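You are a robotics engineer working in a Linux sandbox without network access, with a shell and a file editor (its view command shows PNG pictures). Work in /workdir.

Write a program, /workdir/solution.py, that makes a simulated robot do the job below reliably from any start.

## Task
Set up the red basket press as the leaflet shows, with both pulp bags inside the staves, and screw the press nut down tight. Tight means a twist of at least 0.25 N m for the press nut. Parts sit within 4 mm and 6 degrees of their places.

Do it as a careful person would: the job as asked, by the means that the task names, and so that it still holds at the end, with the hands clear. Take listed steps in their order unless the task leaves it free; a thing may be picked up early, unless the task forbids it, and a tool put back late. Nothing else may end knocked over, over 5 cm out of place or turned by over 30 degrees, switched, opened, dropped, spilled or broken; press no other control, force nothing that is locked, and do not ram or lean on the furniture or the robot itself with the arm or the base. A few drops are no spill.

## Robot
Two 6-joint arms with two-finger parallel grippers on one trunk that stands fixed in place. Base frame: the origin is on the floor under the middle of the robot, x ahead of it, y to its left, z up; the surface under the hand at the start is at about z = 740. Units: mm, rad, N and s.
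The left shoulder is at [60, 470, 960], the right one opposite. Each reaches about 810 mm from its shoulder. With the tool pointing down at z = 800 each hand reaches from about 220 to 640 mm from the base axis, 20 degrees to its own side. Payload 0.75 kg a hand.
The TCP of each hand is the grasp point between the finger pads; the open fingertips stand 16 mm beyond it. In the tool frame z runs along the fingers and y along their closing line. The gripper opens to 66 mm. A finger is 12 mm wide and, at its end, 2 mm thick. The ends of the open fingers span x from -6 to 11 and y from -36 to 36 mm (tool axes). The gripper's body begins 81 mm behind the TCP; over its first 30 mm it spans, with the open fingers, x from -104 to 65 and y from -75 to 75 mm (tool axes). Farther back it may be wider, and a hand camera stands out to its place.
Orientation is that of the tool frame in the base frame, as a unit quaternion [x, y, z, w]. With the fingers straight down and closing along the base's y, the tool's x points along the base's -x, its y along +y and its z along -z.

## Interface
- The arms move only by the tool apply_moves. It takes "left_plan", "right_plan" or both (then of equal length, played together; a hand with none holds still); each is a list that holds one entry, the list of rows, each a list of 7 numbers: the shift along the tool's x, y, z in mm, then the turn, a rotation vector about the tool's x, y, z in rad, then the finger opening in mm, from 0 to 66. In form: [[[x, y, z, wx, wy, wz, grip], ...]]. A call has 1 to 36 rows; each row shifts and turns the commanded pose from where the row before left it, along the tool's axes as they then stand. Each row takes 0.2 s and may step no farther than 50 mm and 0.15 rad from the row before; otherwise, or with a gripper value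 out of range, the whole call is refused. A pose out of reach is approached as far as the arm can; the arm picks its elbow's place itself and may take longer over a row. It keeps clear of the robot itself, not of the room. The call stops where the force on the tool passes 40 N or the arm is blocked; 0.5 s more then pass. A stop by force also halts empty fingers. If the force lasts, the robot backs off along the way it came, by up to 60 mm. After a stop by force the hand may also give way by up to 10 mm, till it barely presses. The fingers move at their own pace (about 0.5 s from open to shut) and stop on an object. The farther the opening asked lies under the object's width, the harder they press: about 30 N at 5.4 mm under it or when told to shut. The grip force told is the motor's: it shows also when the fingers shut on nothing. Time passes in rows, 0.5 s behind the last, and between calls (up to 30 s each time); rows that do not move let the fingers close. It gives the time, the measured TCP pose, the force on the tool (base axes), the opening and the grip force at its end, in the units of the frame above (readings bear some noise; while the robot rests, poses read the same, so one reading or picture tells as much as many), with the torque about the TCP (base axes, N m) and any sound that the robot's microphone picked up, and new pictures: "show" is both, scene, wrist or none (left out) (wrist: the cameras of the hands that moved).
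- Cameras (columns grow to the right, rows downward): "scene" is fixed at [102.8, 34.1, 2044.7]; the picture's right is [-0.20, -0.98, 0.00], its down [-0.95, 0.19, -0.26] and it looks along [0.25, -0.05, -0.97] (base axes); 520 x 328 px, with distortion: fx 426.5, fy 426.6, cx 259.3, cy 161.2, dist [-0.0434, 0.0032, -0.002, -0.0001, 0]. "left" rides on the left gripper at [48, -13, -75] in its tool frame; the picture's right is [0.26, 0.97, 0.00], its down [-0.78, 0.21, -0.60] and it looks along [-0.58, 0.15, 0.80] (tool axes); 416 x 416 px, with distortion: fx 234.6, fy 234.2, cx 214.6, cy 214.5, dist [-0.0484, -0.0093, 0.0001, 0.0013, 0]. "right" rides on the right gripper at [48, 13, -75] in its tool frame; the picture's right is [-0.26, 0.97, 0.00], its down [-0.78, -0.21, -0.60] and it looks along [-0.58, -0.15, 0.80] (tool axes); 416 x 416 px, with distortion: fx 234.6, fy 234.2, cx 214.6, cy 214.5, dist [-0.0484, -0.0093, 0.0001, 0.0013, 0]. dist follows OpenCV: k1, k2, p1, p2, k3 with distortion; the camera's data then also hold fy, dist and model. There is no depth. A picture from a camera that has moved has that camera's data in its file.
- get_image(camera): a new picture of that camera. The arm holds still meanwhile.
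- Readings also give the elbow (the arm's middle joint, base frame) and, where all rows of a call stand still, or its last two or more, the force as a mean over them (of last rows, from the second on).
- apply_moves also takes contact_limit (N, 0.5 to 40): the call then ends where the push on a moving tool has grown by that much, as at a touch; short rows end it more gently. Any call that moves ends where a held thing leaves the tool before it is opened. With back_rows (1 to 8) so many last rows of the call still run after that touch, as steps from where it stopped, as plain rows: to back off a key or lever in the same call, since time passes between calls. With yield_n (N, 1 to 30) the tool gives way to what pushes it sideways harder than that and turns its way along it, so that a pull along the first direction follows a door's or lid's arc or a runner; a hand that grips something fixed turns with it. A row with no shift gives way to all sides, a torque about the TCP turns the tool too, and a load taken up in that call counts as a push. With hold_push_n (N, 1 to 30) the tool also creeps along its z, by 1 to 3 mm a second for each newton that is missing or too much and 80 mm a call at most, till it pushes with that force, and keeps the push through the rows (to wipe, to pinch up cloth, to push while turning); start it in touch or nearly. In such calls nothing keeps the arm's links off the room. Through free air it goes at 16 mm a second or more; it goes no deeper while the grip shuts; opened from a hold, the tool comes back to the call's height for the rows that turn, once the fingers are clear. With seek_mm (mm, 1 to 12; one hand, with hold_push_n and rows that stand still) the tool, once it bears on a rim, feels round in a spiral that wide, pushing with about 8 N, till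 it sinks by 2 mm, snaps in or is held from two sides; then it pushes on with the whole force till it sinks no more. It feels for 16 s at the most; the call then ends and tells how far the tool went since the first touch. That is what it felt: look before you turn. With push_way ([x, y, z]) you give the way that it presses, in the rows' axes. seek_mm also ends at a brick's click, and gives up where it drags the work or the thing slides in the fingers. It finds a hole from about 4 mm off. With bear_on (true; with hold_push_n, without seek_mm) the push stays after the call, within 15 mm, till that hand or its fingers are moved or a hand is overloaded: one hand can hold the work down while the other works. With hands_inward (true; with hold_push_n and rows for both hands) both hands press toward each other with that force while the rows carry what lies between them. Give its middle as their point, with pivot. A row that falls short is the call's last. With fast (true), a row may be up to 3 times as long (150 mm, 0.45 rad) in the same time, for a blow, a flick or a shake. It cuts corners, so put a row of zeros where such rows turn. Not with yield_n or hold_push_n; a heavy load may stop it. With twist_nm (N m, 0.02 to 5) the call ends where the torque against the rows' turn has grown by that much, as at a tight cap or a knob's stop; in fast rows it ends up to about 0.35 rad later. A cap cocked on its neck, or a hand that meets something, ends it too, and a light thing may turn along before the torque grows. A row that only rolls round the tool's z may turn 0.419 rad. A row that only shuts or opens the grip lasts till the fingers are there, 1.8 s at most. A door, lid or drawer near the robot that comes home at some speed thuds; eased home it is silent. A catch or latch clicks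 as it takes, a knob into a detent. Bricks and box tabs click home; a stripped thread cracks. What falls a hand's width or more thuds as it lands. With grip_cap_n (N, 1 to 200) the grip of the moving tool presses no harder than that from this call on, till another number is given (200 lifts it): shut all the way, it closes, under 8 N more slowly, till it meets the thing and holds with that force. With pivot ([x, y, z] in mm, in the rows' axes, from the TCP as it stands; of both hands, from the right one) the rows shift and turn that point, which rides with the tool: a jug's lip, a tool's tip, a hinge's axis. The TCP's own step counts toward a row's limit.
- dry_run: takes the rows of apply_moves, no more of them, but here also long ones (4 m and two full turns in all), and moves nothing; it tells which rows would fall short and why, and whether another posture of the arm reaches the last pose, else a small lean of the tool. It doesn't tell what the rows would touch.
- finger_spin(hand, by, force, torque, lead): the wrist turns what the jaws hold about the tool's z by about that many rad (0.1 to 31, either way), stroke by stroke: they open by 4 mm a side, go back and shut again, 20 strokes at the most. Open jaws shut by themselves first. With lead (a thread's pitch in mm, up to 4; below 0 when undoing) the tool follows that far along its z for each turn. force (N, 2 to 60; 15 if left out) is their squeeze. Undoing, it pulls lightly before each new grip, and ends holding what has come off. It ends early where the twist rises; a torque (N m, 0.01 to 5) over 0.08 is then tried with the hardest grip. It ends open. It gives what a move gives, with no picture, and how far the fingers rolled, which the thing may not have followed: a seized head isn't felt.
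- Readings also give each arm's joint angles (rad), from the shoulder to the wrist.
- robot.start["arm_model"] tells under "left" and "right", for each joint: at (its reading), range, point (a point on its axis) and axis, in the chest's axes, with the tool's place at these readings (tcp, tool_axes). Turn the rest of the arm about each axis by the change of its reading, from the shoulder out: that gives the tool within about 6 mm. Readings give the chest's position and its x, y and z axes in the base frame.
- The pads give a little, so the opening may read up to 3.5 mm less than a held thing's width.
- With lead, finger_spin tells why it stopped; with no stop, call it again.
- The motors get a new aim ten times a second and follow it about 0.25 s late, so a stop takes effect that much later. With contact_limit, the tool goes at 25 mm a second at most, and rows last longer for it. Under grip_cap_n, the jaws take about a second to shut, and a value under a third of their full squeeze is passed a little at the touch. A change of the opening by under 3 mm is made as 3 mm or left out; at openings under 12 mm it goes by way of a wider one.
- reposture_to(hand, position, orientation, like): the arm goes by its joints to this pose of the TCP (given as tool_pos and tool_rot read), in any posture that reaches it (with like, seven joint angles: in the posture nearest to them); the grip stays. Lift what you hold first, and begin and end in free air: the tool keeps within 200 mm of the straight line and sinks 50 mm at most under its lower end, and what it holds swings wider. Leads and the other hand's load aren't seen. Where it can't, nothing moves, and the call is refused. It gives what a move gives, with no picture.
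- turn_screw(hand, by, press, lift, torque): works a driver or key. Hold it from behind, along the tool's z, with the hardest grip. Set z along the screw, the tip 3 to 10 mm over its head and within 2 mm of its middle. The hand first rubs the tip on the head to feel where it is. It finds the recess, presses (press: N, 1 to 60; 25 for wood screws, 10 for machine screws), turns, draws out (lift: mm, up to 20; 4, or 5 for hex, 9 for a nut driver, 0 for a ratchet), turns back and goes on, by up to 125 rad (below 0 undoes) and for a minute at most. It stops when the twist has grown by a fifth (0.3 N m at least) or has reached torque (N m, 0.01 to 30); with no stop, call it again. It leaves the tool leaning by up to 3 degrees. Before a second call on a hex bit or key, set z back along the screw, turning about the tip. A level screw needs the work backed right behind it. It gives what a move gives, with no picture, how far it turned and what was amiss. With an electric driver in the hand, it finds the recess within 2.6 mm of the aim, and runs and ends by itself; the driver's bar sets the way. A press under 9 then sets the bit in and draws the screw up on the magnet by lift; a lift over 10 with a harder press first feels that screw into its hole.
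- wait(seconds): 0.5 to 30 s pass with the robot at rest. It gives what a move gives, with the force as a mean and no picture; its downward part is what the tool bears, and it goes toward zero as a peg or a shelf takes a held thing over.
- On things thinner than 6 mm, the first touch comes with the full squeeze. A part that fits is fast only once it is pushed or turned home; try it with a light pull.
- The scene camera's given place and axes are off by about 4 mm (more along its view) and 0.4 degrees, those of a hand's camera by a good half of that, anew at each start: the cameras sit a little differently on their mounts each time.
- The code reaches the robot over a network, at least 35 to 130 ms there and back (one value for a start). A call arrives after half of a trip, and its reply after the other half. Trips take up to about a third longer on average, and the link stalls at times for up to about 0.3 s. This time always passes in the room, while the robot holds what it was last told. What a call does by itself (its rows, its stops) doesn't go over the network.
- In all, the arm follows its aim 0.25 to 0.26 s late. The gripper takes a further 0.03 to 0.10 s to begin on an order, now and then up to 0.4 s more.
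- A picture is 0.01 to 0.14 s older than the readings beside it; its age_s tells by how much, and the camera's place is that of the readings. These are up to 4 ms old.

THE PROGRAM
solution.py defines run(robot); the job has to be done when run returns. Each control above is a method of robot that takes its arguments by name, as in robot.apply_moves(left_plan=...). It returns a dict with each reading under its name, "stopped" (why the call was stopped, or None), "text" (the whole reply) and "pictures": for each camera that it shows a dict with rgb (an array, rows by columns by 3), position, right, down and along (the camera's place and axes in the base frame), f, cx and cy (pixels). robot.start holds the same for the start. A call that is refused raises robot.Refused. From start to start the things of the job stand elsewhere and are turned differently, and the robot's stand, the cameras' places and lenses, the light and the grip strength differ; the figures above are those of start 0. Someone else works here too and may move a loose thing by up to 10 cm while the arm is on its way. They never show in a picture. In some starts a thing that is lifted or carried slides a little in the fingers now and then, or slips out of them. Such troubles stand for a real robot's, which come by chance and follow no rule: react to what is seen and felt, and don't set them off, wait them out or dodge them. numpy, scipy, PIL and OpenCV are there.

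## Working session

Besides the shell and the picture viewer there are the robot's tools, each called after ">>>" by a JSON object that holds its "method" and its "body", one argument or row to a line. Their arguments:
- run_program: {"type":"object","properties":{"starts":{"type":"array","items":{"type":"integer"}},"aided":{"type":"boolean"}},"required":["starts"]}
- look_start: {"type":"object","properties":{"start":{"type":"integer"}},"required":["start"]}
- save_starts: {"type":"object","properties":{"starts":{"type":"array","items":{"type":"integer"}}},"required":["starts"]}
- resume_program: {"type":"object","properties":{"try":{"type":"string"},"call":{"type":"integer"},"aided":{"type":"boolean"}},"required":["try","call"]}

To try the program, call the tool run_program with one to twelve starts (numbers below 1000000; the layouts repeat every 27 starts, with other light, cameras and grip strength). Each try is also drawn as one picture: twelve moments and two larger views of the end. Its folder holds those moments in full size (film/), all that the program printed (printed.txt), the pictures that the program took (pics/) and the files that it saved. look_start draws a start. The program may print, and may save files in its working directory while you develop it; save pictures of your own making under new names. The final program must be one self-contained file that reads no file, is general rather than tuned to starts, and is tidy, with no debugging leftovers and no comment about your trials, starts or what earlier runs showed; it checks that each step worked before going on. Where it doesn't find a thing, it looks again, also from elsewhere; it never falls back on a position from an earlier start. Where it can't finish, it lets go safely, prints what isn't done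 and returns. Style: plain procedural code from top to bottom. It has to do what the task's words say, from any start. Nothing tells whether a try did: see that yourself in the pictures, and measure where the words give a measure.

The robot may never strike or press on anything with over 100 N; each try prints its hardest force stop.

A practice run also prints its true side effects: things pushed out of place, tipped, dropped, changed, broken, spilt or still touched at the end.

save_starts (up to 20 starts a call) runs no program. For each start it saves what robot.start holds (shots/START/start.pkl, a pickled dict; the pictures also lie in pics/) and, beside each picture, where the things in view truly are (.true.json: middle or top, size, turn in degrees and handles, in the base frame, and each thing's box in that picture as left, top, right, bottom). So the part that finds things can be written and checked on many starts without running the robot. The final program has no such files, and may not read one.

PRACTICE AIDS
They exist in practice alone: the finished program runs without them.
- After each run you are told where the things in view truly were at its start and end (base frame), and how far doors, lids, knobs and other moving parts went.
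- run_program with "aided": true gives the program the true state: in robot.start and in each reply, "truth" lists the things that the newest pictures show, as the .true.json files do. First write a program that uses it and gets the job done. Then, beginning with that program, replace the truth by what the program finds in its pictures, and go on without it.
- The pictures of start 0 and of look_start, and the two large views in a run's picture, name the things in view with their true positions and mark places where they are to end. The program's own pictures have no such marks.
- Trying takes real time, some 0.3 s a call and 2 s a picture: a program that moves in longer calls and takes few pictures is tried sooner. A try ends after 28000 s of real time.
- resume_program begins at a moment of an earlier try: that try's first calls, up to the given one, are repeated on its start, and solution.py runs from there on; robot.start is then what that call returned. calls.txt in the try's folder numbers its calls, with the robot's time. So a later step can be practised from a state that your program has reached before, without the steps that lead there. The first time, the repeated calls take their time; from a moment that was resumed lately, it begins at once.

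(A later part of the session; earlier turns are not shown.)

```bash
cd /workdir && cat dev/src/4_search.py dev/src/6_survey.py dev/trace.py
```

```text
# ---------------------------------------------------------------- finding a part from scratch

WORKSPACE = (245, 790, -570, 450)
ON_TABLE = np.array([1, 1, 0.02, 2e-4, 2e-4, 0])
ON_STAND = shift(z=17)
# How a part lies that has fallen over, with its length along x.
FALLEN = {'block': [shift(z=18) @ spin('z', -PI / 2) @ spin('y', -PI / 2)],
          'stave': [shift(z=5) @ spin('y', PI / 2), shift(z=10.5) @ spin('y', PI / 2) @ spin('z', PI / 2)]}
NOTHING = [np.zeros((0, 4, 3)), np.zeros((0, 3))]


def tones(rgb):
    """Brightness and two colour ratios, each scaled by how much it may vary on one material."""
    r, g, b = np.moveaxis(np.log(np.asarray(rgb, np.float32) + 12), -1, 0)
    return np.stack([g / 0.5, (r - g) / 0.16, (g - b) / 0.2], -1)


def balanced_tones(view):
    """The picture's tones, shifted so that the table has its usual ones."""
    if 'tones' not in view:
        x, y = combinations(np.arange(280, 700, 8.0), np.arange(-500, 500, 8.0))
        uv = pixels(view, apply(inverse(view['camera']), np.c_[x, y, np.full(len(x), TABLE)]))
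        u, v = uv[in_picture(view, uv)].astype(int).T
        seen = tones(view['rgb'])
        table = seen[v, u]
        table = table[np.abs(table - tones(WOOD))[:, 1:].max(1) < 1.6]
        view['tones'] = seen + (tones(WOOD) - np.median(table, 0) if len(table) > 50 else 0)
    return view['tones']


def colour_share(view, shape, T, others):
    """How well the mesh, and the table round it, explain the colours of the picture (0 to 1)."""
    eye = view['camera'][:3, 3]
    quads, colours = faces_at(shape, T)
    area = norm(np.cross(quads[:, 2] - quads[:, 0], quads[:, 3] - quads[:, 1]), axis=1)
    area *= np.maximum((unit(eye - quads.mean(1)) * normals(quads)).sum(1), 0)
    points = np.einsum('nk,nkj->nj', RANDOM.dirichlet(np.ones(4), 200), quads[RANDOM.choice(len(quads), 200, p=area / area.sum())])
    low, high = quads.min((0, 1))[:2], quads.max((0, 1))[:2]
    points = np.r_[points, level((low + high) / 2 + circle(1, 40) * ((high - low) * 0.6 + 12), TABLE)]
    uv = pixels(view, apply(inverse(view['camera']), points))
    met, colour = cast(eye, unit(points - eye), np.r_[others[0], quads], np.r_[others[1], colours])
    ok = in_picture(view, uv) & (met > norm(points - eye, axis=1) - 1)
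    u, v = np.rint(uv[ok]).astype(int).T
    alike = np.exp(-0.25 * ((balanced_tones(view)[v, u] - tones(colour[ok])) ** 2).sum(1))
    own, round_it = np.split(alike, [ok[:200].sum()])
    return (0.1 + own.mean()) * min(1, (round_it.sum() + 2) / (len(round_it) + 2) / 0.5) if len(own) > 10 else 0.0


def edge_maps(view):
    """For each of 12 directions, how much the picture has an edge across it there or close by."""
    if 'maps' not in view:
        G = gradients(view, 0.9)[79:-79, 79:-79]
        maps = [norm(G[..., :3] * np.cos(a) + G[..., 3:] * np.sin(a), axis=2) for a in np.arange(12) * PI / 12]
        maps = [np.tanh(1.5 * np.maximum(m - 1.3 * maps[k - 6], 0)).astype(np.float32) for k, m in enumerate(maps)]
        view['maps'] = np.array([cv2.blur(cv2.dilate(m, np.ones((2, 2))), (2, 2), anchor=(0, 0)) for m in maps])
    return view['maps']


def covered(view, quads):
    """The pixels that these faces cover."""
    X = apply(inverse(view['camera']), quads)
    X = X[(X[..., 2].min(1) > 4) & ((normals(X) * X[:, 0]).sum(1) < 0)]
    mask = np.zeros(view['size'][::-1], np.uint8)
    for quad in np.clip(pixels(view, X), -3e3, 3e3).astype(np.int32):
        cv2.fillConvexPoly(mask, quad, 1)
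    return mask


def likely_poses(view, name, rest, area, count=8):
    """Poses on the table at which the part's edges would lie best on those of the picture."""
    kind, (shape, members) = kind_of(name), shape_of(name)
    hidden = np.pad(cv2.dilate(covered(view, backdrop(view, members + ['stand'])[0]), np.ones((3, 3))), 1, constant_values=1)
    maps = np.where(hidden, np.float32(0.15), edge_maps(view))
    period = kind['period'] if rest[2, 2] > 0.9 else 2 * PI
    yaws = {'base': [0], 'leaflet': [-0.26, 0.26], 'rack': [-0.52, 0, 0.52]}.get(name, np.arange(0, period or 0.1, PI / 6))
    middle = apply(rest, kind['middle']) * [1, 1, 0]
    centred = shift(*-middle) @ rest
    centre = [(area[0] + area[1]) / 2, (area[2] + area[3]) / 2, TABLE]
    step = np.clip(1.5 * min(norm(centre - view['camera'][:3, 3]), 1.3 * (view['camera'][2, 3] - TABLE)) / view['f'], 2, 5)
    turns = int(np.ceil(0.25 * kind['radius'] / step)) if period else 1
    xs, ys = [np.linspace(a, b, 2 * int(np.ceil((b - a) / step / 30)) + 1) for a, b in (area[:2], area[2:])]
    dx, dy, turn = combinations(*[np.arange(a[0] - a[1], a[1] - a[0], step) for a in (xs, ys)], ((np.arange(turns) + 0.5) / turns - 0.5) * PI / 6)
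    moves = np.c_[dx, dy, 0 * dx, 0 * dx, 0 * dx, turn].T.astype(np.float32)
    found = []
    for x, y, yaw in zip(*combinations(xs[1::2], ys[1::2], yaws)):
        T = shift(x, y, TABLE)
        samples = edge_samples(view, shape, T @ spin('z', yaw) @ centred, NOTHING, 60 if kind['radius'] < 60 else 200, border=-60)
        if samples is None:
            continue
        motion = samples['motion'] @ adjoint(inverse(spin('z', yaw) @ centred))
        at = (samples['uv'][..., None].astype(np.float32) + 1.5 + motion.astype(np.float32) @ moves).astype(np.int32)
        across = np.rint(np.arctan2(samples['across'][:, 1], samples['across'][:, 0]) * 12 / PI).astype(int) % 12
        score = samples['trust'] @ maps[across[:, None], np.clip(at[:, 1], 0, maps.shape[1] - 1), np.clip(at[:, 0], 0, maps.shape[2] - 1)]
        for _ in range(2):
            k = score.argmax()
            found.append((score[k] / samples['trust'].sum(), x + dx[k], y + dy[k], yaw + turn[k]))
            score[np.hypot(dx - dx[k], dy - dy[k]) < 25] = 0
    chosen = []
    for entry in sorted(found, reverse=True):
        if len(chosen) < count and sum(np.hypot(entry[1] - c[1], entry[2] - c[2]) < 25 for c in chosen) < 2:
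            chosen.append(entry)
    return [shift(x, y, TABLE) @ spin('z', yaw) @ centred for _, x, y, yaw in chosen]


def table_spread(name, T, sd, turn):
    """The covariance of a part that can only slide and turn on the table."""
    about = inverse(T) @ shift(*apply(T, kind_of(name)['middle']))
    return spread(ON_TABLE * sd + [0, 0, 0, 0, 0, turn * (kind_of(name)['period'] > 0)], about)


def search(views, name, area, rest):
    """The place in the area that the pictures together favour for a part that rests so: (merit, pose), or (0, None)."""
    shape, members = shape_of(name)
    others = [backdrop(view, members + ['stand']) for view in views]
    best = 0, None
    for first in views:
        for T in likely_poses(first, name, rest, area):
            if clearance(apply(T, [kind_of(name)['middle']]), members + ['stand'])[0] < 2:
                continue
            merits, weights = [0], [0.25]
            for view, rest_of_scene in sorted(zip(views, others), key=lambda pair: pair[0] is not first):
                fit = fit_edges(view, shape, T, table_spread(name, T, 3.5, 0.06), rest_of_scene)
                if fit is not None:
                    fitted = T @ from_twist(fit['twist'])
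                    merits.append((fit['match'] - 0.4) * colour_share(view, shape, fitted, rest_of_scene) ** 0.5)
                    weights.append(np.sqrt(min(fit['count'], 120) / 60) * min(1, fit['share'] / 0.4))
                    T = fitted if view is first else T
                    trace_search(view, name, fitted, fit, merits[-1])  #D
                if view is first and merits[-1] < 0.07:
                    break
            if np.average(merits, weights=weights) > best[0]:
                best = np.average(merits, weights=weights), T
    return best


# ---------------------------------------------------------------- the survey

STAVES = [f'stave {k}' for k in range(12)]
BAGS = ['bag 0', 'bag 1']
LOOSE = ['hoop', 'plate', *BAGS, 'nut', 'washer', 'block']


def patch(x, y, radius, z=TABLE + 20):
    return level(np.r_[circle(radius, 8), [[0, 0]]] + [x, y], z)


def by_nearness(point):
    return sorted(HANDS, key=lambda hand: norm(point[:2] - SHOULDER[hand][:2]))


def rests_of(name):
    """The ways in which a part may rest on the table, the usual one first."""
    return [ON_STAND] * (name == 'washer') + [np.eye(4)] + FALLEN.get(name.split()[0], [])


def find(views, name, area=WORKSPACE, rest=None):
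    """Searches the pictures for a part and, if it is there, believes it."""
    rest = rests_of(name)[0] if rest is None else rest
    merit, T = search(views, name, area, rest)
    log('  find', name, round(merit, 2), T if T is None else (T[:3, 3].round(), round(yaw_of(T) / DEG)))  #D
    if merit < {'nut': 0.12, 'washer': 0.12, 'bag': 0.22}.get(name.split()[0], 0.16) + 0.03 * (len(views) == 1):
        return False
    fresh = name not in THINGS
    put(name, 'table', T, table_spread(name, T, 12, 0.06))
    if name == 'rack' and fresh:
        for stave, slot in zip(STAVES, RACK_SLOTS):
            put(stave, 'rack', slot, spread([0.3, 0.3, 0.1, 0.003, 0.003, 0.01]))
    if rest is ON_STAND:
        put('stand', 'table', T @ inverse(rest), table_spread('stand', T, 3, 0))
    return True


def inspect(name, doubt=0.0, poses=None):
    """Looks at a part from close by, with one hand's camera and then with the other's, till it is seen where it should
    be or at one of these poses."""
    points = apply(where(name), kind_of(name)['points'][::len(kind_of(name)['points']) // 20])
    for hand in by_nearness(middle_of(name)):
        view = look_at(hand, points, 190, but=[name])
        if view and observe_any(view, name, [THINGS[name]['T']] if poses is None else poses, doubt):
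            return True
    return False


def close_views(area):
    """Pictures from the hands' cameras that together cover the area."""
    xs, ys = [np.linspace(a, b, 2 * int(np.ceil((b - a) / 280)) + 1)[1::2] for a, b in (area[:2], area[2:])]
    for y, x in zip(*combinations(ys, xs)):
        view = look_at(by_nearness(np.array([x, y]))[0], patch(x, y, 130), 350, (0, -0.1, 0), parts())
        if view:
            yield view, (x - 150, x + 150, y - 150, y + 150)


def locate(name, areas=(WORKSPACE,)):
    """Looks for a part, in one area after the other, from above and from the hands."""
    for area in areas:
        for hand in HANDS:
            park(hand)
        scene = look('scene')
        for view, part in close_views(area):
            for rest in rests_of(name):
                if find([view, scene], name, part, rest) or find([view], name, part, rest):
                    if name not in LOOSE + STAVES or inspect(name):
                        return
                    forget(name)
    raise Trouble(f'the {name} was not found')


SIDES = spin('z', np.arange(12) * PI / 6)


def brass_round_base(view):
    """How much of the base's brass spout shows at each of its twelve sides, which otherwise look alike."""
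    spouts = apply(where('base') @ SIDES, [[-r, 0, 30] for r in range(102, 118, 2)])
    uv = pixels(view, apply(inverse(view['camera']), spouts))
    u, v = np.moveaxis(np.clip(uv, 0, np.array(view['size']) - 1).astype(int), -1, 0)
    yellow = np.clip(balanced_tones(view)[v, u] @ [0, -1, 1] - 1, 0, 4)
    return (yellow * in_picture(view, uv)).mean(1)


def survey():
    """Finds the parts and calibrates both arms on the base."""
    for hand in HANDS:
        park(hand)
    scene = look('scene')
    for name, area in (('leaflet', (650, 900, -400, 200)), ('base', WORKSPACE), ('rack', WORKSPACE)):
        if find([scene], name, area):
            observe(scene, name)
        else:
            locate(name, [area])
    brass = {hand: [] for hand in HANDS}
    for hand in HANDS:
        for distance, wish in ((380, (0, 0.2, 0)), (300, (0.7, 0.5, -0.8)), (260, (-0.7, 0.6, 0.8))):
            view = look_at(hand, patch(*where('base')[:2, 3], 90, TABLE + 50), distance, wish, ['base'])
            if view and 'base' in view['bearings']:
                brass[hand].append(brass_round_base(view))
        require(brass[hand], f'the {hand} camera does not see the base')
        park(hand)
    log('BRASS', np.sum(brass['left'] + brass['right'], 0))  #D
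    relabel('base', SIDES[np.sum(brass['left'] + brass['right'], 0).argmax()])
    views = [look_at(hand, patch(x, y, 150), 400, (0, -0.1, 0), parts())
             for hand, x, y in (('right', 380, -130), ('right', 400, -400), ('right', 630, -380), ('left', 400, 150))]
    for hand in HANDS:
        park(hand)
    views = [view for view in [look('scene'), *views] if view]
    for name in [name for name in LOOSE if not find(views, name)]:
        locate(name)
    NOW['unknown up to'] = 0
import pickle, os, time, copy, gzip
np.set_printoptions(precision=2, suppress=True, linewidth=170)
TRACE = dict(file=None, calls=0, fits=[])
def log(*a):
    if TRACE['file']: print(*a, file=TRACE['file'], flush=True)
def trace_fit(view, name, fit):
    if fit is None: log('   fit', view['name'], name, None); return
    log('   fit', view['name'], name, 'n=%d sh=%.2f m=%.2f s=%.1f' % (fit['count'], fit['share'], fit['match'], fit['surprise']), fit['twist'] * [1, 1, 1, 57.3, 57.3, 57.3], 'sw %.2f' % TRACE['edges'][3][6], '' if convincing(fit) else 'NO')
    TRACE['fits'].append((TRACE['calls'], view['name'], name, fit['uv'].astype(np.float32), convincing(fit)))
def trace_edges(samples, found, residual, x): TRACE['edges'] = (samples, found, residual, x)
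def trace_search(view, name, T, fit, merit):
    TRACE.setdefault('search', []).append((view['name'], name, T, fit['match'], fit['count'], merit, fit['uv']))
def trace_move(hand, rows, options, reply):
    a = ARMS[hand]
    log('   move#%d' % TRACE['calls'], hand, len(rows), 'lag', ((a['aim'] - a['q']) * 1000).round(1), 'at', where(hand)[:3, 3].round(1), 'F', np.array(reply[hand + '_ft_force']), 'gap', reply[hand + '_finger_gap'], options or '', ('STOP ' + str(reply['stopped'])) if reply['stopped'] else '')
class Tap:
    def __init__(s, robot): s.robot = robot; s.start = robot.start; s.Refused = robot.Refused; s.log = []
    def __getattr__(s, name):
        def call(**k):
            r = getattr(s.robot, name)(**k); TRACE['calls'] += 1
            s.log.append((TRACE['calls'], name, k, {a: b for a, b in r.items() if a != 'pictures'}))
            if r.get('pictures'): checkpoint('pic', r); log('  picture #%d' % TRACE['calls'], list(r['pictures']))
            t = r.get('text', '')
            if name != 'apply_moves' and name != 'get_image' or 'sound' in t or 'heard' in t: log('   text:', ' | '.join(l for l in t.splitlines() if not l.startswith(('left_', 'right_', 'chest', 't:'))))
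            return r
        return call
def checkpoint(tag, reply=None):
    now = {k: v for k, v in NOW.items() if k not in ('robot', 'reply', 'cov', 'views', 'aims')}
    pics = {k: dict(p, rgb=None) for k, p in reply['pictures'].items()} if reply else None
    with gzip.open('ck/%s%04d.gz' % (tag, TRACE['calls']), 'wb', 1) as f: pickle.dump((THINGS, ARMS, now, NOW['cov'] if tag != 'pic' else NOW['cov'].astype(np.float32), pics, TRACE['calls']), f)
    if tag != 'pic': log('CHECKPOINT', tag, TRACE['calls'])
def restore(path):
    t, a, n, cov, pics, calls = pickle.load(gzip.open(path))
    THINGS.clear(); THINGS.update(t); ARMS.clear(); ARMS.update(a); NOW.update(n, cov=cov.astype(float)); TRACE['calls'] = calls
    return pics
def traced(robot, main):
    os.makedirs('ck', exist_ok=True); TRACE.update(file=open('log.txt', 'w'), calls=0, fits=[]); tap = Tap(robot); t0 = time.time(); c0 = time.process_time()
    try: main(tap)
    except Exception:
        import traceback; log(traceback.format_exc()); print(traceback.format_exc()[-600:])
    finally:
        log('END calls', TRACE['calls'], 'real %.0f cpu %.0f' % (time.time() - t0, time.process_time() - c0)); checkpoint('end')
        pickle.dump((tap.log, TRACE['fits']), open('calls.pkl', 'wb'))
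def resume(robot, path):
    restore('/workdir/runs/' + path); NOW.update(robot=robot); note_readings(robot.start)
    for a in ARMS.values(): a.setdefault('sense', None); a.setdefault('skew', 0.0)
def brief(plan):
    t = lambda g: 't%d z%d w%d' % (round(np.arccos(-g['T'][2, 2]) / DEG * -np.sign(g['T'][2, 0] + 1e-9)), round(apply(g['T'], PAD)[2]), g['width']) + (' skew %d' % round(g['skew'] / DEG) if g['skew'] else '')
    log('PLAN', '#%d' % TRACE['calls'], plan['name'], plan['hand'], 'held' if holder(plan['name']) else 'pick', 'cost %.1f' % plan['cost'], t(plan), *(('-> hand-over', t(plan['take'])) if 'take' in plan else ()), *(('-> spot', plan['spot'][:2, 3].round()) if 'spot' in plan else ()))
def mishap(trouble):
    log('MISHAP', '#%d' % TRACE['calls'], trouble); checkpoint('mishap'); TRACE.setdefault('mishaps', []).append('#%d %s' % (TRACE['calls'], str(trouble)[:70]))
def state(tag):
    name, seat, turn = NOW['job']; v = to_twist(inverse(where('base') @ seat) @ where(name) @ inverse(turn))
    H = relative(name, 'base')[1]
    log('== ', tag, (v * [1, 1, 1, 57.3, 57.3, 57.3]).round(1), 'sd', np.sqrt(np.diag(H @ NOW['cov'] @ H.T)) * [1, 1, 1, 57.3, 57.3, 57.3])
```

```bash
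cd /workdir && cat dev/src/5_motion.py
```

```text
# ---------------------------------------------------------------- clearance

ROBOT_STAND = dict(solids=[slab(-500, 195, -700, 700, 0, 860)])
for entry in KINDS.values():
    entry['points'] = surface_points(entry['mesh']['quads'], max(10, entry['radius'] / 8))


def distance_to(kind, points):
    """The signed distance from points in a part's own frame to its solids."""
    nearest = np.full(len(points), np.inf)
    for low, high, inner, outer, lean in kind['solids']:
        p = apply(spin('y', -lean), points) if lean else points
        r = np.hypot(p[:, 0], p[:, 1])
        d = np.c_[np.maximum(low - p, p - high), np.maximum(r - outer, inner - r)]
        nearest = np.minimum(nearest, norm(np.maximum(d, 0), axis=1) + np.minimum(d.max(1), 0))
    return nearest


def clearance(points, but=(), reach=70.0):
    """The distance from each point to the table, the robot's stand or the nearest part, up to reach."""
    nearest = np.full(len(points), reach)
    if 'table' not in but:
        nearest = np.minimum(np.minimum(points[:, 2] - TABLE, reach), distance_to(ROBOT_STAND, points))
    for name in parts(but):
        kind, T = kind_of(name), where(name)
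        offset = points - apply(T, kind['middle'])
        near = np.flatnonzero(np.einsum('ij,ij->i', offset, offset) < (kind['radius'] + reach) ** 2)
        if len(near):
            nearest[near] = np.minimum(nearest[near], distance_to(kind, apply(inverse(T), points[near])))
    return nearest


def held_by(hand):
    return next(iter(children(hand)), None)


def true_joints(hand):
    return ARMS[hand]['q'] + ARMS[hand]['offset'] + ARMS[hand]['slack']


def joints_for(hand, T):
    """The joint readings at which the TCP truly has these poses."""
    return solve_joints(hand, T, 0.19) - ARMS[hand]['offset'] - ARMS[hand]['slack']


def reachable(hand, T):
    return (joint_room(joints_for(hand, T)) > 0) & (solve_joints(hand, T)[..., 2] > LOWEST[2])


def arm_balls(hand, q):
    """Rough balls over the whole arm for these joint readings: centres and radii."""
    frames = link_poses(hand, q + ARMS[hand]['offset'])
    gap = ARMS[hand]['gap'] / 2
    tool = np.r_[HAND_BALLS, [CAMERA_BALL[hand]], [[6, s * (gap + y), z, r] for s in (1, -1) for y, z, r in
                                                  ((2, 8, 10), (6, -10, 14), (12, -32, 20), (16, -58, 26))]]
    links = [(frames[1], np.array([[0, 0, z, 55.0] for z in (0, 100, 200)])),
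             (frames[2], np.array([[0, 0, z, 48.0] for z in (0, 60, 120, 180, 240, 290)])), (frames[6], tool)]
    return np.concatenate([apply(F, b[:, :3]) for F, b in links], -2), np.concatenate([b[:, 3] for _, b in links])


def hand_room(hand, T, gap, but=()):
    """The clearance of the hand at each of these poses."""
    centres, radii = hand_balls(hand, gap)
    return (clearance(apply(T, centres).reshape(-1, 3), but).reshape(len(T), len(radii)) - radii).min(1)


def arm_room(hand, q, but=()):
    """The clearance of the arm and its load from the parts, the stand and the other arm."""
    load = held_by(hand)
    but = (*but, load)
    T = forward(hand, q + ARMS[hand]['offset'] + ARMS[hand]['slack'])
    centres, radii = arm_balls(hand, q)
    room = np.minimum(hand_room(hand, T, ARMS[hand]['gap'], but),
                      (clearance(centres[:, 3:9].reshape(-1, 3), but, 90).reshape(len(q), -1) - radii[3:9]).min(1))
    if load:
        points = apply(T @ THINGS[load]['T'], kind_of(load)['points'])
        room = np.minimum(room, clearance(points.reshape(-1, 3), but).reshape(len(q), -1).min(1))
        few = points[:, ::len(points[0]) // 16]
        centres, radii = np.concatenate([centres, few], 1), np.r_[radii, np.full(few.shape[1], 8)]
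    if OTHER[hand] not in but:
        others, sizes = arm_balls(OTHER[hand], ARMS[OTHER[hand]]['q'])
        room = np.minimum(room, (norm(centres[:, :, None] - others, axis=3) - radii[:, None] - sizes).min((1, 2)) - 8)
    return np.minimum(room, (centres[:, 9:, 2] - radii[9:]).min(1) - NOW['unknown up to'])


# ---------------------------------------------------------------- moving an arm

# Roughly how many mm a turn of each joint moves the hand.
LEVERS = np.array([600, 600, 450, 200, 250, 120])
RUN_UP = np.array([3, 6, 6, 6, 4, 8]) * 1e-3


def play(q):
    """How far each joint stops short of its aim, because of its friction."""
    reach = UPPER_ARM * np.sin(q[1] + CROOK) + FOREARM * np.sin(q[1] + q[2])
    return np.array([3.5, min(1.5 + 0.024 * reach, 13), 9, 2.5, 2.3, 5]) * 1e-3


def rows_between(hand, start, aim, pieces=1):
    """Steps of the tool, each short enough for a row, from one joint aim to the next."""
    poses = forward(hand, np.linspace(start, aim, pieces + 1))
    steps = np.array([to_twist(T) for T in inverse(poses[:-1]) @ poses[1:]])
    excess = max(norm(steps[:, :3], axis=1).max() / 48, norm(steps[:, 3:], axis=1).max() / 0.145)
    return steps.tolist() if excess <= 1 else rows_between(hand, start, aim, int(pieces * excess) + 1)


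def send(hand, aims, grip, **options):
    """Sends joint aims as rows. Gives the reason if they were cut short."""
    arm, grip = ARMS[hand], float(np.clip(grip, 0, 66))
    rows = [step + [grip] for start, aim in zip([arm['aim'], *aims], aims) for step in rows_between(hand, start, aim)]
    for first in range(0, len(rows), 36):
        reply = NOW['robot'].apply_moves(**{hand + '_plan': [rows[first:first + 36]]}, **options)
        note_readings(reply)
        stopped = reply['stopped'] or ('out of reach' if 'out of reach' in reply['text'] else None)
        arm.update(aim=arm['q'] if stopped else aims[-1], grip=grip)
        trace_move(hand, rows, options, reply)  #D
        if stopped:
            return stopped
    return None


def move(hand, aims, **options):
    stopped = send(hand, aims, ARMS[hand]['grip'], **options)
    require(options or not stopped, f'the {hand} arm was stopped ({stopped})')


def lead(hand, path, step, **options):
    """Leads the arm through these joint readings, aiming past each by the play; the last step is eased."""
    arm = ARMS[hand]
    q, arm['sense'] = arm['q'], None
    lag, aims = arm['aim'] - q, []
    for goal in path:
        change = goal - q
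        lag = np.where(np.abs(change) > 5e-4, np.sign(change) * play(goal), np.clip(lag, -play(goal), play(goal)) - change)
        poses = forward(hand, np.linspace(q, goal, 6))
        length = sum(max(norm(v[:3]), norm(v[3:]) * 300) for v in map(to_twist, inverse(poses[:-1]) @ poses[1:]))
        aims += list(np.linspace(q, goal, int(length / step) + 2)[1:] + lag)
        q = goal
    if length > 8:
        aims[-1:] = [aims[-1] - change * f * min(1, step / length) for f in (0.5, 0.2, 0)]
    move(hand, aims, **options)


def follow(hand, path, step=36.0, **options):
    """Leads the arm through free air, where it comes to rest within the play of its aim."""
    arm = ARMS[hand]
    start, change = arm['q'], np.diff([arm['q'], *path], axis=0)[-1]
    lead(hand, path, step, **options)
    most = play(path[-1])
    dragged = (step <= 15) & ((arm['q'] - start) * change > 0) & (np.abs(arm['q'] - start) > 2e-3) & (np.abs(change) > 5e-4)
    arm['aim'] = arm['q'] + np.where(dragged, np.sign(change) * most, np.clip(arm['aim'] - arm['q'], -most, most))


def straight_way(hand, T, step):
    """Joint readings, about this far apart, that take the TCP in a straight line to T."""
    start = where(hand)
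    v = to_twist(inverse(start) @ T)
    n = int(max(norm(v[:3]), norm(v[3:]) * 150) / step) + 1
    return joints_for(hand, np.array([start @ from_twist(v * t) for t in np.arange(1, n + 1) / n]))


def glide(hand, T, step=12.0):
    follow(hand, straight_way(hand, T, 15), step)


def miss_of(hand, T, point=PAD):
    return apply(T, point) - apply(where(hand), point)


def settle(hand, T, point=PAD, within=1.5, tries=3):
    """Puts a point of the tool frame where the pose T has it. The hand comes from just above, every joint from the
    same side each time, so that the miss repeats and can be taken off the aim."""
    arm = ARMS[hand]
    path = joints_for(hand, shift(z=np.linspace(8, 0, 4)) @ T)
    lag = arm['aim'] - arm['q']
    if arm['sense'] is None:
        arm['sense'] = np.where(path[-1] >= path[-2], 1, -1)
        lag = arm['sense'] * play(path[-1])
    back = path[0] - arm['sense'] * (2 * play(path[0]) + np.maximum(RUN_UP - arm['sense'] * (path[-1] - path[0]), 0))
    for attempt in range(tries):
        move(hand, np.r_[[back, back], path, path[-1:]] + lag)
        log('   settle', hand, attempt, miss_of(hand, T, point))  #D
        if norm(miss_of(hand, T, point) * [1, 1, 0.4]) < within and norm(to_twist(inverse(T) @ where(hand))[3:]) < 0.02:
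            break
        most = play(path[-1]) + 0.012
        lag = np.clip(lag + (1.0 if attempt == 0 else 0.7) * (path[-1] - arm['q']), -most, most)


def descend(hand, T, step=3.0):
    """Carries the descent on to T, the joints lagging as they do now."""
    path = straight_way(hand, T, step)
    move(hand, np.r_[path, path[-1:]] + ARMS[hand]['aim'] - ARMS[hand]['q'])


def stir(hand, point, radius, centre):
    """Circles a point of the tool frame round the upright through a centre, using only the joints that have little friction."""
    J = jacobian(hand, true_joints(hand))
    J = where(hand)[:3, :3] @ (J[:3] + np.cross(J[3:].T, point).T)
    ease = np.array([0.3, 0, 0, 1, 1, 1])
    turns = (J * ease).T @ inverse((J * ease) @ J.T + 60 ** 2 * np.eye(3))
    back = np.clip(centre - apply(where(hand), point), -3, 3)[:2]
    move(hand, ARMS[hand]['aim'] + level(back + np.r_[np.tile(circle(radius, 6), (2, 1)), np.zeros((2, 2))], 0) @ turns.T)


def set_grip(hand, opening, **options):
    send(hand, [ARMS[hand]['aim']] * 2, opening, **options)


def leg_cost(hand, a, b, ends):
    """The length of a straight leg in joint space, with a toll where it passes close; infinite if it touches.
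    Near the ends of the route, given with their clearances, less room is asked for."""
    q = np.linspace(a, b, int(np.abs(b - a) @ LEVERS / 22) + 2)
    room = arm_room(hand, q)
    needed = np.min([min(clear - 3, clear / 2) + np.abs(q - end) @ LEVERS / 35 for end, clear in ends], 0)
    wished = np.min([clear + np.abs(q - end) @ LEVERS / 9 for end, clear in ends], 0)
    if (room < np.minimum(needed, 10)).any():
        return np.inf
    return len(q) + 3 + np.maximum(np.minimum(wished, 28) - room, 0).sum()


def displaced(hand, q, back, side, up):
    """The postures with the hand moved so far toward its shoulder, sideways and up."""
    away = apply(spin('z', q[:, 0]), (np.c_[back, side, up] * [-1, 1, 1])[:, None])[:, 0]
    return np.clip(solve_joints(hand, shift(*away.T) @ forward(hand, q)), LOWEST, HIGHEST)


def waypoints(hand, start, goal, count):
    """Clear postures over the two ends of a way or, given a count, at random above and beside it."""
    if count:
        between = start + (goal - start) * np.clip(RANDOM.uniform(-0.7, 1.7, (count, 1)), 0, 1)
        q = displaced(hand, between, *RANDOM.uniform([-0.3, -0.6, 0], [1, 0.6, 1], (count, 3)).T * RANDOM.uniform(60, 100 + count, count))
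    else:
        q = displaced(hand, np.repeat([start, goal], 5, 0), *np.tile([[0, 0, 0, 50, 90], [0] * 5, [45, 90, 140, 90, 180]], 2))
    return q[arm_room(hand, q) > 15]


def plan_route(hand, goal):
    """Joint readings that lead clear of everything to the goal, by a roadmap whose legs are checked as needed."""
    nodes, checked, best = np.array([ARMS[hand]['q'], goal]), {}, (np.inf, None)
    ends = list(zip(nodes, arm_room(hand, nodes)))
    for count in (0, 40, 120, 250) if ends[1][1] > 0 else ():
        nodes = np.r_[nodes, waypoints(hand, *nodes[:2], count)]
        costs = np.abs(nodes[:, None] - nodes) @ LEVERS / 22 + 4
        for _ in range(30 + count // 2):
            blocked = np.bincount([i for (i, j), cost in checked.items() if cost == np.inf], minlength=len(nodes))
            guessed = costs + np.add.outer(blocked, blocked) * (1 + count // 100)
            for leg, cost in checked.items():
                guessed[leg] = cost
            total, before = dijkstra(guessed, indices=0, return_predecessors=True)
            if total[1] >= 0.7 * best[0] - 10:
                break
            route = [1]
            while route[0]:
                route.insert(0, before[route[0]])
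            for i, j in zip(route, route[1:]):
                if (i, j) not in checked:
                    checked[i, j] = checked[j, i] = leg_cost(hand, nodes[i], nodes[j], ends)
            best = min(best, (sum(checked[leg] for leg in zip(route, route[1:])), list(nodes[route[1:]])), key=lambda b: b[0])
        if best[0] < 120 + 30 * count + np.abs(goal - nodes[0]) @ LEVERS / 22:
            break
    return best[1]


def travel(hand, goal):
    """Takes the arm by a clear route to these joint readings."""
    route = plan_route(hand, goal)
    log('  travel', hand, route and len(route), goal)  #D
    require(route, f'the {hand} arm has no clear way')
    follow(hand, route)


def withdraw(hand):
    """Draws a hand that is close to something straight up or, if that is freer, back along its fingers."""
    distances, choices = np.arange(0, 131, 10.0), []
    for way in [shift(z=distances) @ where(hand)] + [where(hand) @ shift(z=-distances)] * (held_by(hand) is None):
        way = way[np.cumprod(reachable(hand, way) | (distances == 0)) > 0]
        room = arm_room(hand, joints_for(hand, way))
        last = np.argmax(room > 15) if room.max() > 15 else len(way) - 1
        choices.append((np.maximum(15 - room[:last + 1], 0).sum() + 100 * (room[last] < 15), last, way[last]))
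    _, last, T = min(choices, key=lambda choice: choice[0])
    if last:
        glide(hand, T)
    if ARMS[hand]['q'][2] < LOWEST[2]:
        move(hand, displaced(hand, ARMS[hand]['q'][None], [15], [0], [0]))


def parking(hand):
    side = 1 if hand == 'left' else -1
    return solve_joints(hand, shift(300, 500 * side, 1090) @ pointing(0.1 * side, 0.2))


def parked(hand):
    return np.abs(ARMS[hand]['q'] - parking(hand)).max() < 0.1


def park(hand):
    route = None if parked(hand) else plan_route(hand, parking(hand))
    if route:
        follow(hand, route)


# ---------------------------------------------------------------- looking

def look(camera):
    """A new picture; the camera takes its bearings from the parts that stand firm."""
    view = view_of(camera, NOW['robot'].get_image(camera=camera)['pictures'][camera])
    firm = [name for name in ('base', 'rack') if name in parts()] + [name for name in ('hoop', 'plate') if name in children('base')]
    view['bearings'] = [name for name in firm if observe(view, name)]
    return dict(view, camera=where('camera ' + camera))


def in_plain_view(hand, T, points, scenery):
    """The share of these points that the hand's camera would see with the TCP at T."""
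    camera, load = T @ THINGS['camera ' + hand]['T'], held_by(hand)
    quads = np.concatenate([scenery, apply(T, hand_quads(ARMS[hand]['gap']))]
                           + ([apply(T @ THINGS[load]['T'], kind_of(load)['mesh']['quads'])] if load else []))
    sight = points - camera[:3, 3]
    clear = cast(camera[:3, 3], unit(sight), quads, quads[:, 0])[0] > norm(sight, axis=1) - 6
    return (clear & in_picture(NOW['lens'][hand], pixels(NOW['lens'][hand], apply(inverse(camera), points)), 15)).mean()


def viewpoints(hand, points, distance, wish, but, doubt):
    """Joints from which the hand's camera sees the points, the best first: near the wished (heading, tilt, roll) or
    else near by, and across the direction in which their place is most in doubt."""
    target, n = points.mean(0), 2500
    angles = RANDOM.uniform([-1.4, -0.35, -1.2], [1.4, 1.15, 1.2], (n, 3))
    ahead = np.arctan2(*(target - SHOULDER[hand])[1::-1])
    R = pointing(ahead + angles[:, 0], angles[:, 1]) @ spin('z', angles[:, 2])
    far = distance * RANDOM.uniform(0.85, 1.7, n)
    rays = unit(np.c_[RANDOM.uniform(-0.2, 0.2, n), RANDOM.uniform(-0.55, -0.1, n), np.ones(n)]) * far[:, None]
    T = shift(*(target - np.einsum('nij,nj->ni', R[:, :3, :3], apply(THINGS['camera ' + hand]['T'], rays))).T) @ R
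    q = joints_for(hand, T)
    cost = 4 * (far / distance - 1) + 8 * np.maximum(0.65 - q[:, 2], 0)
    cost += np.abs(q - ARMS[hand]['q']) @ [2, 1, 1, 0.5, 0.7, 0.3] if wish is None else 3 * norm(angles - wish, axis=1)
    if doubt is not None:
        sight = unit(target - (T @ THINGS['camera ' + hand]['T'])[:, :3, 3])
        left = inverse(inverse(doubt) + (np.eye(3) - sight[:, :, None] * sight[:, None]) / (far[:, None, None] / 500) ** 2)
        cost += 15 * np.sqrt(left[:, 0, 0] + left[:, 1, 1])
    order = np.flatnonzero(reachable(hand, T))
    order, clear = order[np.argsort(cost[order])], []
    for chunk in np.split(order, range(200, len(order), 200)) if len(order) else ():
        clear += list(chunk[arm_room(hand, q[chunk]) > 26]) if len(clear) < 60 else []
    scenery, best = backdrop(dict(arms=arm_quads([OTHER[hand]])), (*but, held_by(hand)))[0], []
    for k in clear[:80]:
        if cost[k] < min(best, default=(np.inf,))[0] or len(best) < 3:
            best.append((cost[k] + 15 * (1 - in_plain_view(hand, T[k], points, scenery)), k))
    return [q[k] for _, k in sorted(best)[:3]]


def look_at(hand, points, distance, wish=None, but=(), doubt=None):
    """Brings the hand's camera to bear on the points and takes a picture; None if there is no way to such a place."""
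    for q in viewpoints(hand, np.array(points, float), distance, wish, but, doubt):
        route = plan_route(hand, q)
        if route:
            follow(hand, route)
            return look(hand)
    return None
```

```bash
cd /workdir && cat dev/src/7_grips.py
```

```text
# ---------------------------------------------------------------- grips

TILTS = np.arange(-40, 86, 5) * DEG
HANDOVER_COST, DETOUR_COST = 2.0, 7.0
NO_PLAN = dict(cost=np.inf)
WAY_TO_TABLE = shift(z=[0, 15, 35])


def grip_set(kind, x, y, z, heading, tilt, cost, skew=0.0, widest=61, rest=np.eye(4)):
    """Tool poses in the part's frame with the pads shut on it at these points, less those where the hand would meet the
    part. A skewed grip is turned off the part's faces, which lets a hand reach farther."""
    x, y, z, heading, tilt, cost, skew = np.broadcast_arrays(x, y, z, heading, tilt, cost, skew)
    T = inverse(rest) @ shift(x, y, z) @ pointing(heading + skew, tilt) @ shift(*-PAD)
    x, y, z = np.moveaxis(apply(inverse(T), surface_points(KINDS[kind]['mesh']['quads'], 2.5)), -1, 0)
    back, front, recess = (np.interp(z, FINGER[:, 0], FINGER[:, k]) for k in (1, 2, 3))
    between = (x > back) & (x < front) & (np.abs(y) < 36) & (z < FINGER[-1, 0])
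    high, low = np.where(between, y - recess, -36).max(1), np.where(between, y + recess, 36).min(1)
    T, fits = T @ shift(y=(high + low) / 2), high - low < widest
    for hand in HANDS:
        centres, radii = hand_balls(hand, high - low + 3.5)
        fits &= (distance_to(KINDS[kind], apply(T, centres).reshape(-1, 3)).reshape(len(T), -1) - 1.2 * radii).min(1) > 0
    return some(dict(T=T, width=high - low, cost=cost, skew=skew), fits)


def some(grips, which):
    return {key: value[which] for key, value in grips.items()}


def joined(*sets):
    return {key: np.concatenate([grips[key] for grips in sets]) for key in sets[0]}


def stave_grips():
    """Across the faces or across the edges; at a stretch, with the very tips of the fingers."""
    narrow, tilt, depth = combinations([0, 1, 2], TILTS, [6, 10, 15, 22, 30, 45, 55])
    tips = narrow == 2
    cost = 3 * narrow + np.maximum(2 * (tilt - 0.2), 0) + 6 * np.maximum(0.1 - tilt, 0) + 0.6 * np.maximum(14 - depth, 0)
    grips = grip_set('stave', -5.0 * tips, 0, STAVE_LENGTH - depth, (narrow == 0) * PI / 2, tilt, np.where(tips & ((depth > 15) | (tilt < 0.6)), np.inf, cost))
    return some(grips, grips['cost'] < np.inf)


def bag_grips():
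    """Across the flat and the round side, beside the middle, where the spindle will be."""
    def grips(tilts, offsets, skews):
        end, turned, tilt, offset, depth, skew = combinations([1, -1], [0, 1], tilts, offsets, [10, 15], skews)
        cost = 0.4 * (offset - 14) + 2 * tilt + 0.3 * (15 - depth) + 2 * turned + 20 * skew
        return grip_set('bag', 26, end * offset, BAG_HEIGHT - depth, turned * PI - end * PI / 2, tilt * (1 - 2 * turned), cost, end * skew)
    return joined(grips(TILTS[8:-3], [14, 17, 20, 24], [0.0]), grips(TILTS[13:-3], [19, 24], [0.2, 0.35]))


def block_grips():
    skew, offset, tilt, height = combinations(0.2 * np.arange(-2, 3), [0, 22], TILTS[4:-2], [15, 19])
    cost = 2 * np.abs(tilt - 0.15) + 0.17 * (height - 15) + 0.1 * offset + 18 * np.abs(skew)
    return grip_set('block', 0, -offset, height, PI / 2, tilt, cost, skew)


def hoop_grips():
    side, tilt, depth = combinations([1, -1], TILTS[6:-3], [4, 7])
    return grip_set('hoop', 60.8, side * depth * np.sin(tilt), 22 - depth * np.cos(tilt), side * PI / 2, tilt,
                    3 * np.abs(tilt - 0.1) + 0.3 * (depth - 4), widest=15.5)


def middle_grips(kind, width, heights, heading=0.0):
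    """Grips across a part's axis, with the pads at one of these heights, the best first."""
    tilt, k = combinations(TILTS[4:-2], range(len(heights)))
    return grip_set(kind, 0, 0, np.array(heights)[k], heading, tilt, 2 * np.abs(tilt - 0.15) + 0.7 * k, widest=width + 1.5)


def fallen_grips(kind, places, heights):
    """Grips at these places along a part that has fallen over, which leave room for the other hand."""
    x, z, heading, tilt = combinations(places, heights, [0, PI], TILTS[4:-4:2])
    return joined(*[grip_set(kind, x, 0, z, heading, tilt, np.abs(tilt) + 0.2 * z, rest=rest) for rest in FALLEN[kind]])


GRIPS = {'stave': stave_grips(), 'bag': bag_grips(), 'hoop': hoop_grips(), 'plate': middle_grips('plate', 40, [38, 42]),
         'block': block_grips(), 'washer': middle_grips('washer', 34, [6, 7, 8, 9, 10]),
         'nut': middle_grips('nut', 28, [19, 22, 24, 26], PI / 4)}
GIVING_GRIPS = some(dict(GRIPS['stave'], cost=0.3 * GRIPS['stave']['cost']), apply(GRIPS['stave']['T'], [PAD])[:, 0, 2] < STAVE_LENGTH - 40)
FALLEN_GRIPS = {'block': fallen_grips('block', [-34, 34], [22]), 'stave': fallen_grips('stave', [40, 55], [12.5, 16])}


def variants(name, any_turn=False):
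    """The turns that leave a part looking the same."""
    return spin('z', np.arange(0, 2 * PI - 0.01, PI / 12 if any_turn else kind_of(name)['period'] or PI / 12))


def strain(q):
    """A toll for a nearly straight elbow or wrist and for joints near their ends."""
    return 14 * np.maximum(0.95 - q[..., 2], 0) + 14 * np.maximum(0.6 - q[..., 4], 0) + 10 * np.maximum(0.15 - joint_room(q), 0)


def way_costs(hand, way, width, slack, but, least=1.5):
    """The cost of each of n ways (steps x n tool poses) for fingers that are open by slack, and shut at its first pose."""
    cost = np.where(reachable(hand, way).all(0), strain(joints_for(hand, way)).max(0), np.inf)
    room = np.where(cost < np.inf, np.inf, least)
    for T, extra in [(way[0], 0)] + [(step, slack) for step in way]:
        k = room > least
        room[k] = np.minimum(room[k], hand_room(hand, T[k], np.minimum(width[k] + extra, 66), but))
    return cost + np.where(room > least, 0.25 * np.maximum(7 - room, 0) ** 2, np.inf)


def best_of(cost, turns):
    """For each grip, the least of its costs over the part's turns, and that turn."""
    cost = cost.reshape(len(turns), -1)
    return cost.min(0), turns[cost.argmin(0)]


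def cheapest(plans):
    return min([NO_PLAN, *plans], key=lambda plan: plan['cost'])


def hover_height(name, at, T):
    """How far above these tool poses the fingers are well clear of a part that lies at that pose."""
    return apply(at, kind_of(name)['points'])[:, 2].max() + 26 - apply(T, [PAD])[..., 0, 2]


def holder(name):
    return THINGS[name]['parent'] if THINGS[name]['parent'] in HANDS and name in parts() else None


def grips_for(hand, name, grips, at=None):
    """Those of the grips in which this hand can pick the part up, each with the turn of the part's frame that it is
    meant for; of a part that is held, the grip that it is held in."""
    if at is None and holder(name):
        held = dict(T=inverse(THINGS[name]['T']), width=ARMS[holder(name)]['held width'], cost=0.0, skew=0.0, start=np.eye(4))
        return some({key: np.array([value]) for key, value in held.items()}, np.array([holder(name) == hand]))
    at, turns = where(name) if at is None else at, variants(name)
    T = (at @ turns[:, None] @ grips['T']).reshape(-1, 4, 4)
    way = shift(z=np.outer([0, 0.3, 0.6, 1], hover_height(name, at, T))) @ T
    cost, start = best_of(way_costs(hand, way, np.tile(grips['width'], len(turns)), 14, [name]), turns)
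    return some(dict(grips, cost=grips['cost'] + cost, start=start), cost < np.inf)


def grips_to(hand, name, grips, goal, way, least=1.5):
    """Those of the grips in which this hand can set the part down by way of poses in the goal's frame, each with the
    part's turn there."""
    turns = variants(name, name == 'nut')
    T = goal @ way[:, None] @ (turns[:, None] @ grips['T']).reshape(-1, 4, 4)
    cost, turn = best_of(way_costs(hand, T, np.tile(grips['width'], len(turns)), 6, [name], least), turns)
    return some(dict(grips, cost=grips['cost'] + cost, turn=turn), cost < np.inf)


def picks_of(name):
    return {hand: grips_for(hand, name, GRIPS[name.split()[0]]) for hand in HANDS}


def direct_plan(name, picks, goal, way):
    """The cheapest way for one hand, given the grips in which each can pick the part up, to take it to the goal."""
    placings = {hand: grips_to(hand, name, picks[hand], goal, way, -1 if holder(name) else 1.5) for hand in HANDS}
    return cheapest(dict(some(grips, grips['cost'].argmin()), name=name, hand=hand) for hand, grips in placings.items() if len(grips['T']))


def hands_apart(giver, give, taker, take, gap):
    """The clearance between two hands at these poses, and as either of them backs off."""
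    (a, ra), (b, rb) = hand_balls(giver, gap), hand_balls(taker, gap)
    a, b = apply(give, a), apply(take, b)
    backs = np.r_[np.outer([0, 20, 45], take[:3, 2]), -np.outer([20, 45], give[:3, 2])]
    return min((cdist(a + back, b) - ra[:, None] - rb).min() for back in backs)


def meeting_pose(name, giver, give, take):
    """A pose in the air at which one hand can pass the part to the other."""
    x, y, z, yaw, lean, roll = RANDOM.uniform([300, -80, 900, -PI, -0.8, -0.5], [470, 120, 1000, PI, 0.8, 0.5], (4000, 6)).T
    poses = shift(x, y, z) @ spin('z', yaw) @ spin('x', lean) @ spin('y', roll)
    cost, joints = 1.5 * (np.abs(lean) + np.abs(roll)) + (z - 900) / 100, {}
    for hand, grip in ((giver, give), (OTHER[giver], take)):
        way = poses @ grip @ shift(z=np.array([[0.0], [-55]]))
        joints[hand] = q = joints_for(hand, way)
        cost = cost + np.where(reachable(hand, way).all(0), strain(q).max(0) + 0.4 * np.abs(q[0, :, 3:]).sum(1), np.inf)
    for k in np.argsort(cost)[:20]:
        (a, ra), (b, rb) = arm_balls(giver, joints[giver][0, k]), arm_balls(OTHER[giver], joints[OTHER[giver]][1, k])
        apart = (norm(a[:, None] - b, axis=2) - ra[:, None] - rb).min()
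        if cost[k] < np.inf and apart > 12 and min(arm_room(h, joints[h][:, k], [OTHER[h], name]).min() for h in HANDS) > 25:
            return poses[k]
    return None


def handover_plan(name, goal, way, giver):
    """The cheapest way for one hand to take a stave by its middle, or a fallen part as it lies, and the other to take it
    on to the goal."""
    kind, turns = name.split()[0], variants(name)
    gives = grips_for(giver, name, GIVING_GRIPS if where(name)[2, 2] > 0.5 else FALLEN_GRIPS[kind])
    takes = grips_to(OTHER[giver], name, GRIPS[kind], goal, way)
    i, k, t = combinations(np.arange(len(gives['T'])), np.arange(len(takes['T'])), np.arange(len(turns)))
    give, take = inverse(turns)[t] @ gives['T'][i], takes['T'][k]
    facing = (give[:, :3, 2] * take[:, :3, 2]).sum(1)
    cost = HANDOVER_COST + gives['cost'][i] + takes['cost'][k] + 6 * np.maximum(facing, 0) ** 2
    pairs = [j for j in np.argsort(cost) if facing[j] < 0.5][:500]
    rooms = [hands_apart(giver, give[j], OTHER[giver], take[j], 30) for j in pairs]
    for total, j in sorted((cost[j] + 0.3 * max(18 - room, 0), j) for j, room in zip(pairs, rooms) if room > 7)[:60:5]:
        meeting = meeting_pose(name, giver, give[j], take[j])
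        if meeting is not None:
            return dict(some(gives, i[j]), cost=total, name=name, hand=giver, meeting=meeting,
                        take=dict(some(takes, k[j]), start=turns[t[j]]))
    return NO_PLAN


def free_spots(name):
    """Poses on the table round the base at which the part would have room, the roomier ones first."""
    x, y, yaw = RANDOM.uniform([-165, -330, -PI], [60, 330, PI], (1200, 3)).T
    spots = shift(where('base')[0, 3] + x, where('base')[1, 3] + y, TABLE) @ spin('z', yaw) @ shift(*-kind_of(name)['middle'][:2])
    points = apply(spots, kind_of(name)['points'][::4])
    room = clearance(points.reshape(-1, 3), [name, 'table']).reshape(len(spots), -1).min(1)
    return [spots[k] for k in np.argsort(-np.minimum(room, 45), kind='stable') if room[k] > 18]


def detour_plan(name, goal=None, way=None):
    """The cheapest way to a spot on the table from which the part can be taken on to the goal in a new grip."""
    def shortlist(grips):
        return some(grips, np.argsort(grips['cost'])[:120:2])
    picks, best = {hand: shortlist(grips) for hand, grips in picks_of(name).items()}, NO_PLAN
    onward = [] if goal is None else [(hand, shortlist(grips_to(hand, name, GRIPS[name.split()[0]], goal, way))) for hand in HANDS]
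    least = sum(min([grips['cost'].min(initial=np.inf) for _, grips in choice], default=0) for choice in (picks.items(), onward))
    for count, spot in enumerate(free_spots(name)[:250] if least < np.inf else []):
        then = min([grips_for(hand, name, grips, spot)['cost'].min(initial=np.inf) for hand, grips in onward], default=0)
        if then + DETOUR_COST < best['cost']:
            plan = direct_plan(name, picks, spot, WAY_TO_TABLE)
            best = cheapest([best, dict(plan, spot=spot, cost=plan['cost'] + then + DETOUR_COST)])
        if best['cost'] < DETOUR_COST + least + 1 + count / 10:
            break
    return best


def remoteness(name):
    """How glad one should be to get a stave placed: those at the end of the arms' reach suit only a few sockets."""
    nearest = norm(middle_of(name)[:2] - SHOULDER[by_nearness(middle_of('rack'))[0]][:2])
    return np.clip((nearest - 550) / 14, 0, 7) if THINGS[name]['parent'] == 'rack' else 0


def best_plan(names, goal, way):
    """Which of the parts to take to the goal, and how; the remote and the earlier ones are preferred."""
    remote = sorted((name for name in names if remoteness(name) > 2), key=remoteness, reverse=True)[:3]
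    best, least = NO_PLAN, np.inf
    for count, name in enumerate(remote + [name for name in names if name not in remote], -len(remote)):
        plan = direct_plan(name, picks_of(name), goal, way)
        if name in STAVES and plan['cost'] > HANDOVER_COST + 1.5:
            plan = cheapest([plan] + [handover_plan(name, goal, way, giver) for giver in HANDS])
        if plan['cost'] - remoteness(name) < least:
            best, least = plan, plan['cost'] - remoteness(name)
        if name in STAVES and count >= 0 and least < 4 + 2 * count:
            break
    if best['cost'] > DETOUR_COST + 5:
        best = cheapest([best] + [detour_plan(name, goal, way) for name in names[:2]])
    if best is NO_PLAN and names[0].split()[0] in FALLEN:
        best = cheapest(handover_plan(names[0], spot, WAY_TO_TABLE, giver) for spot in free_spots(names[0])[:16] for giver in HANDS)
    require(best is not NO_PLAN, f'no hand can bring the {names[0]} to its place')
    return best
```

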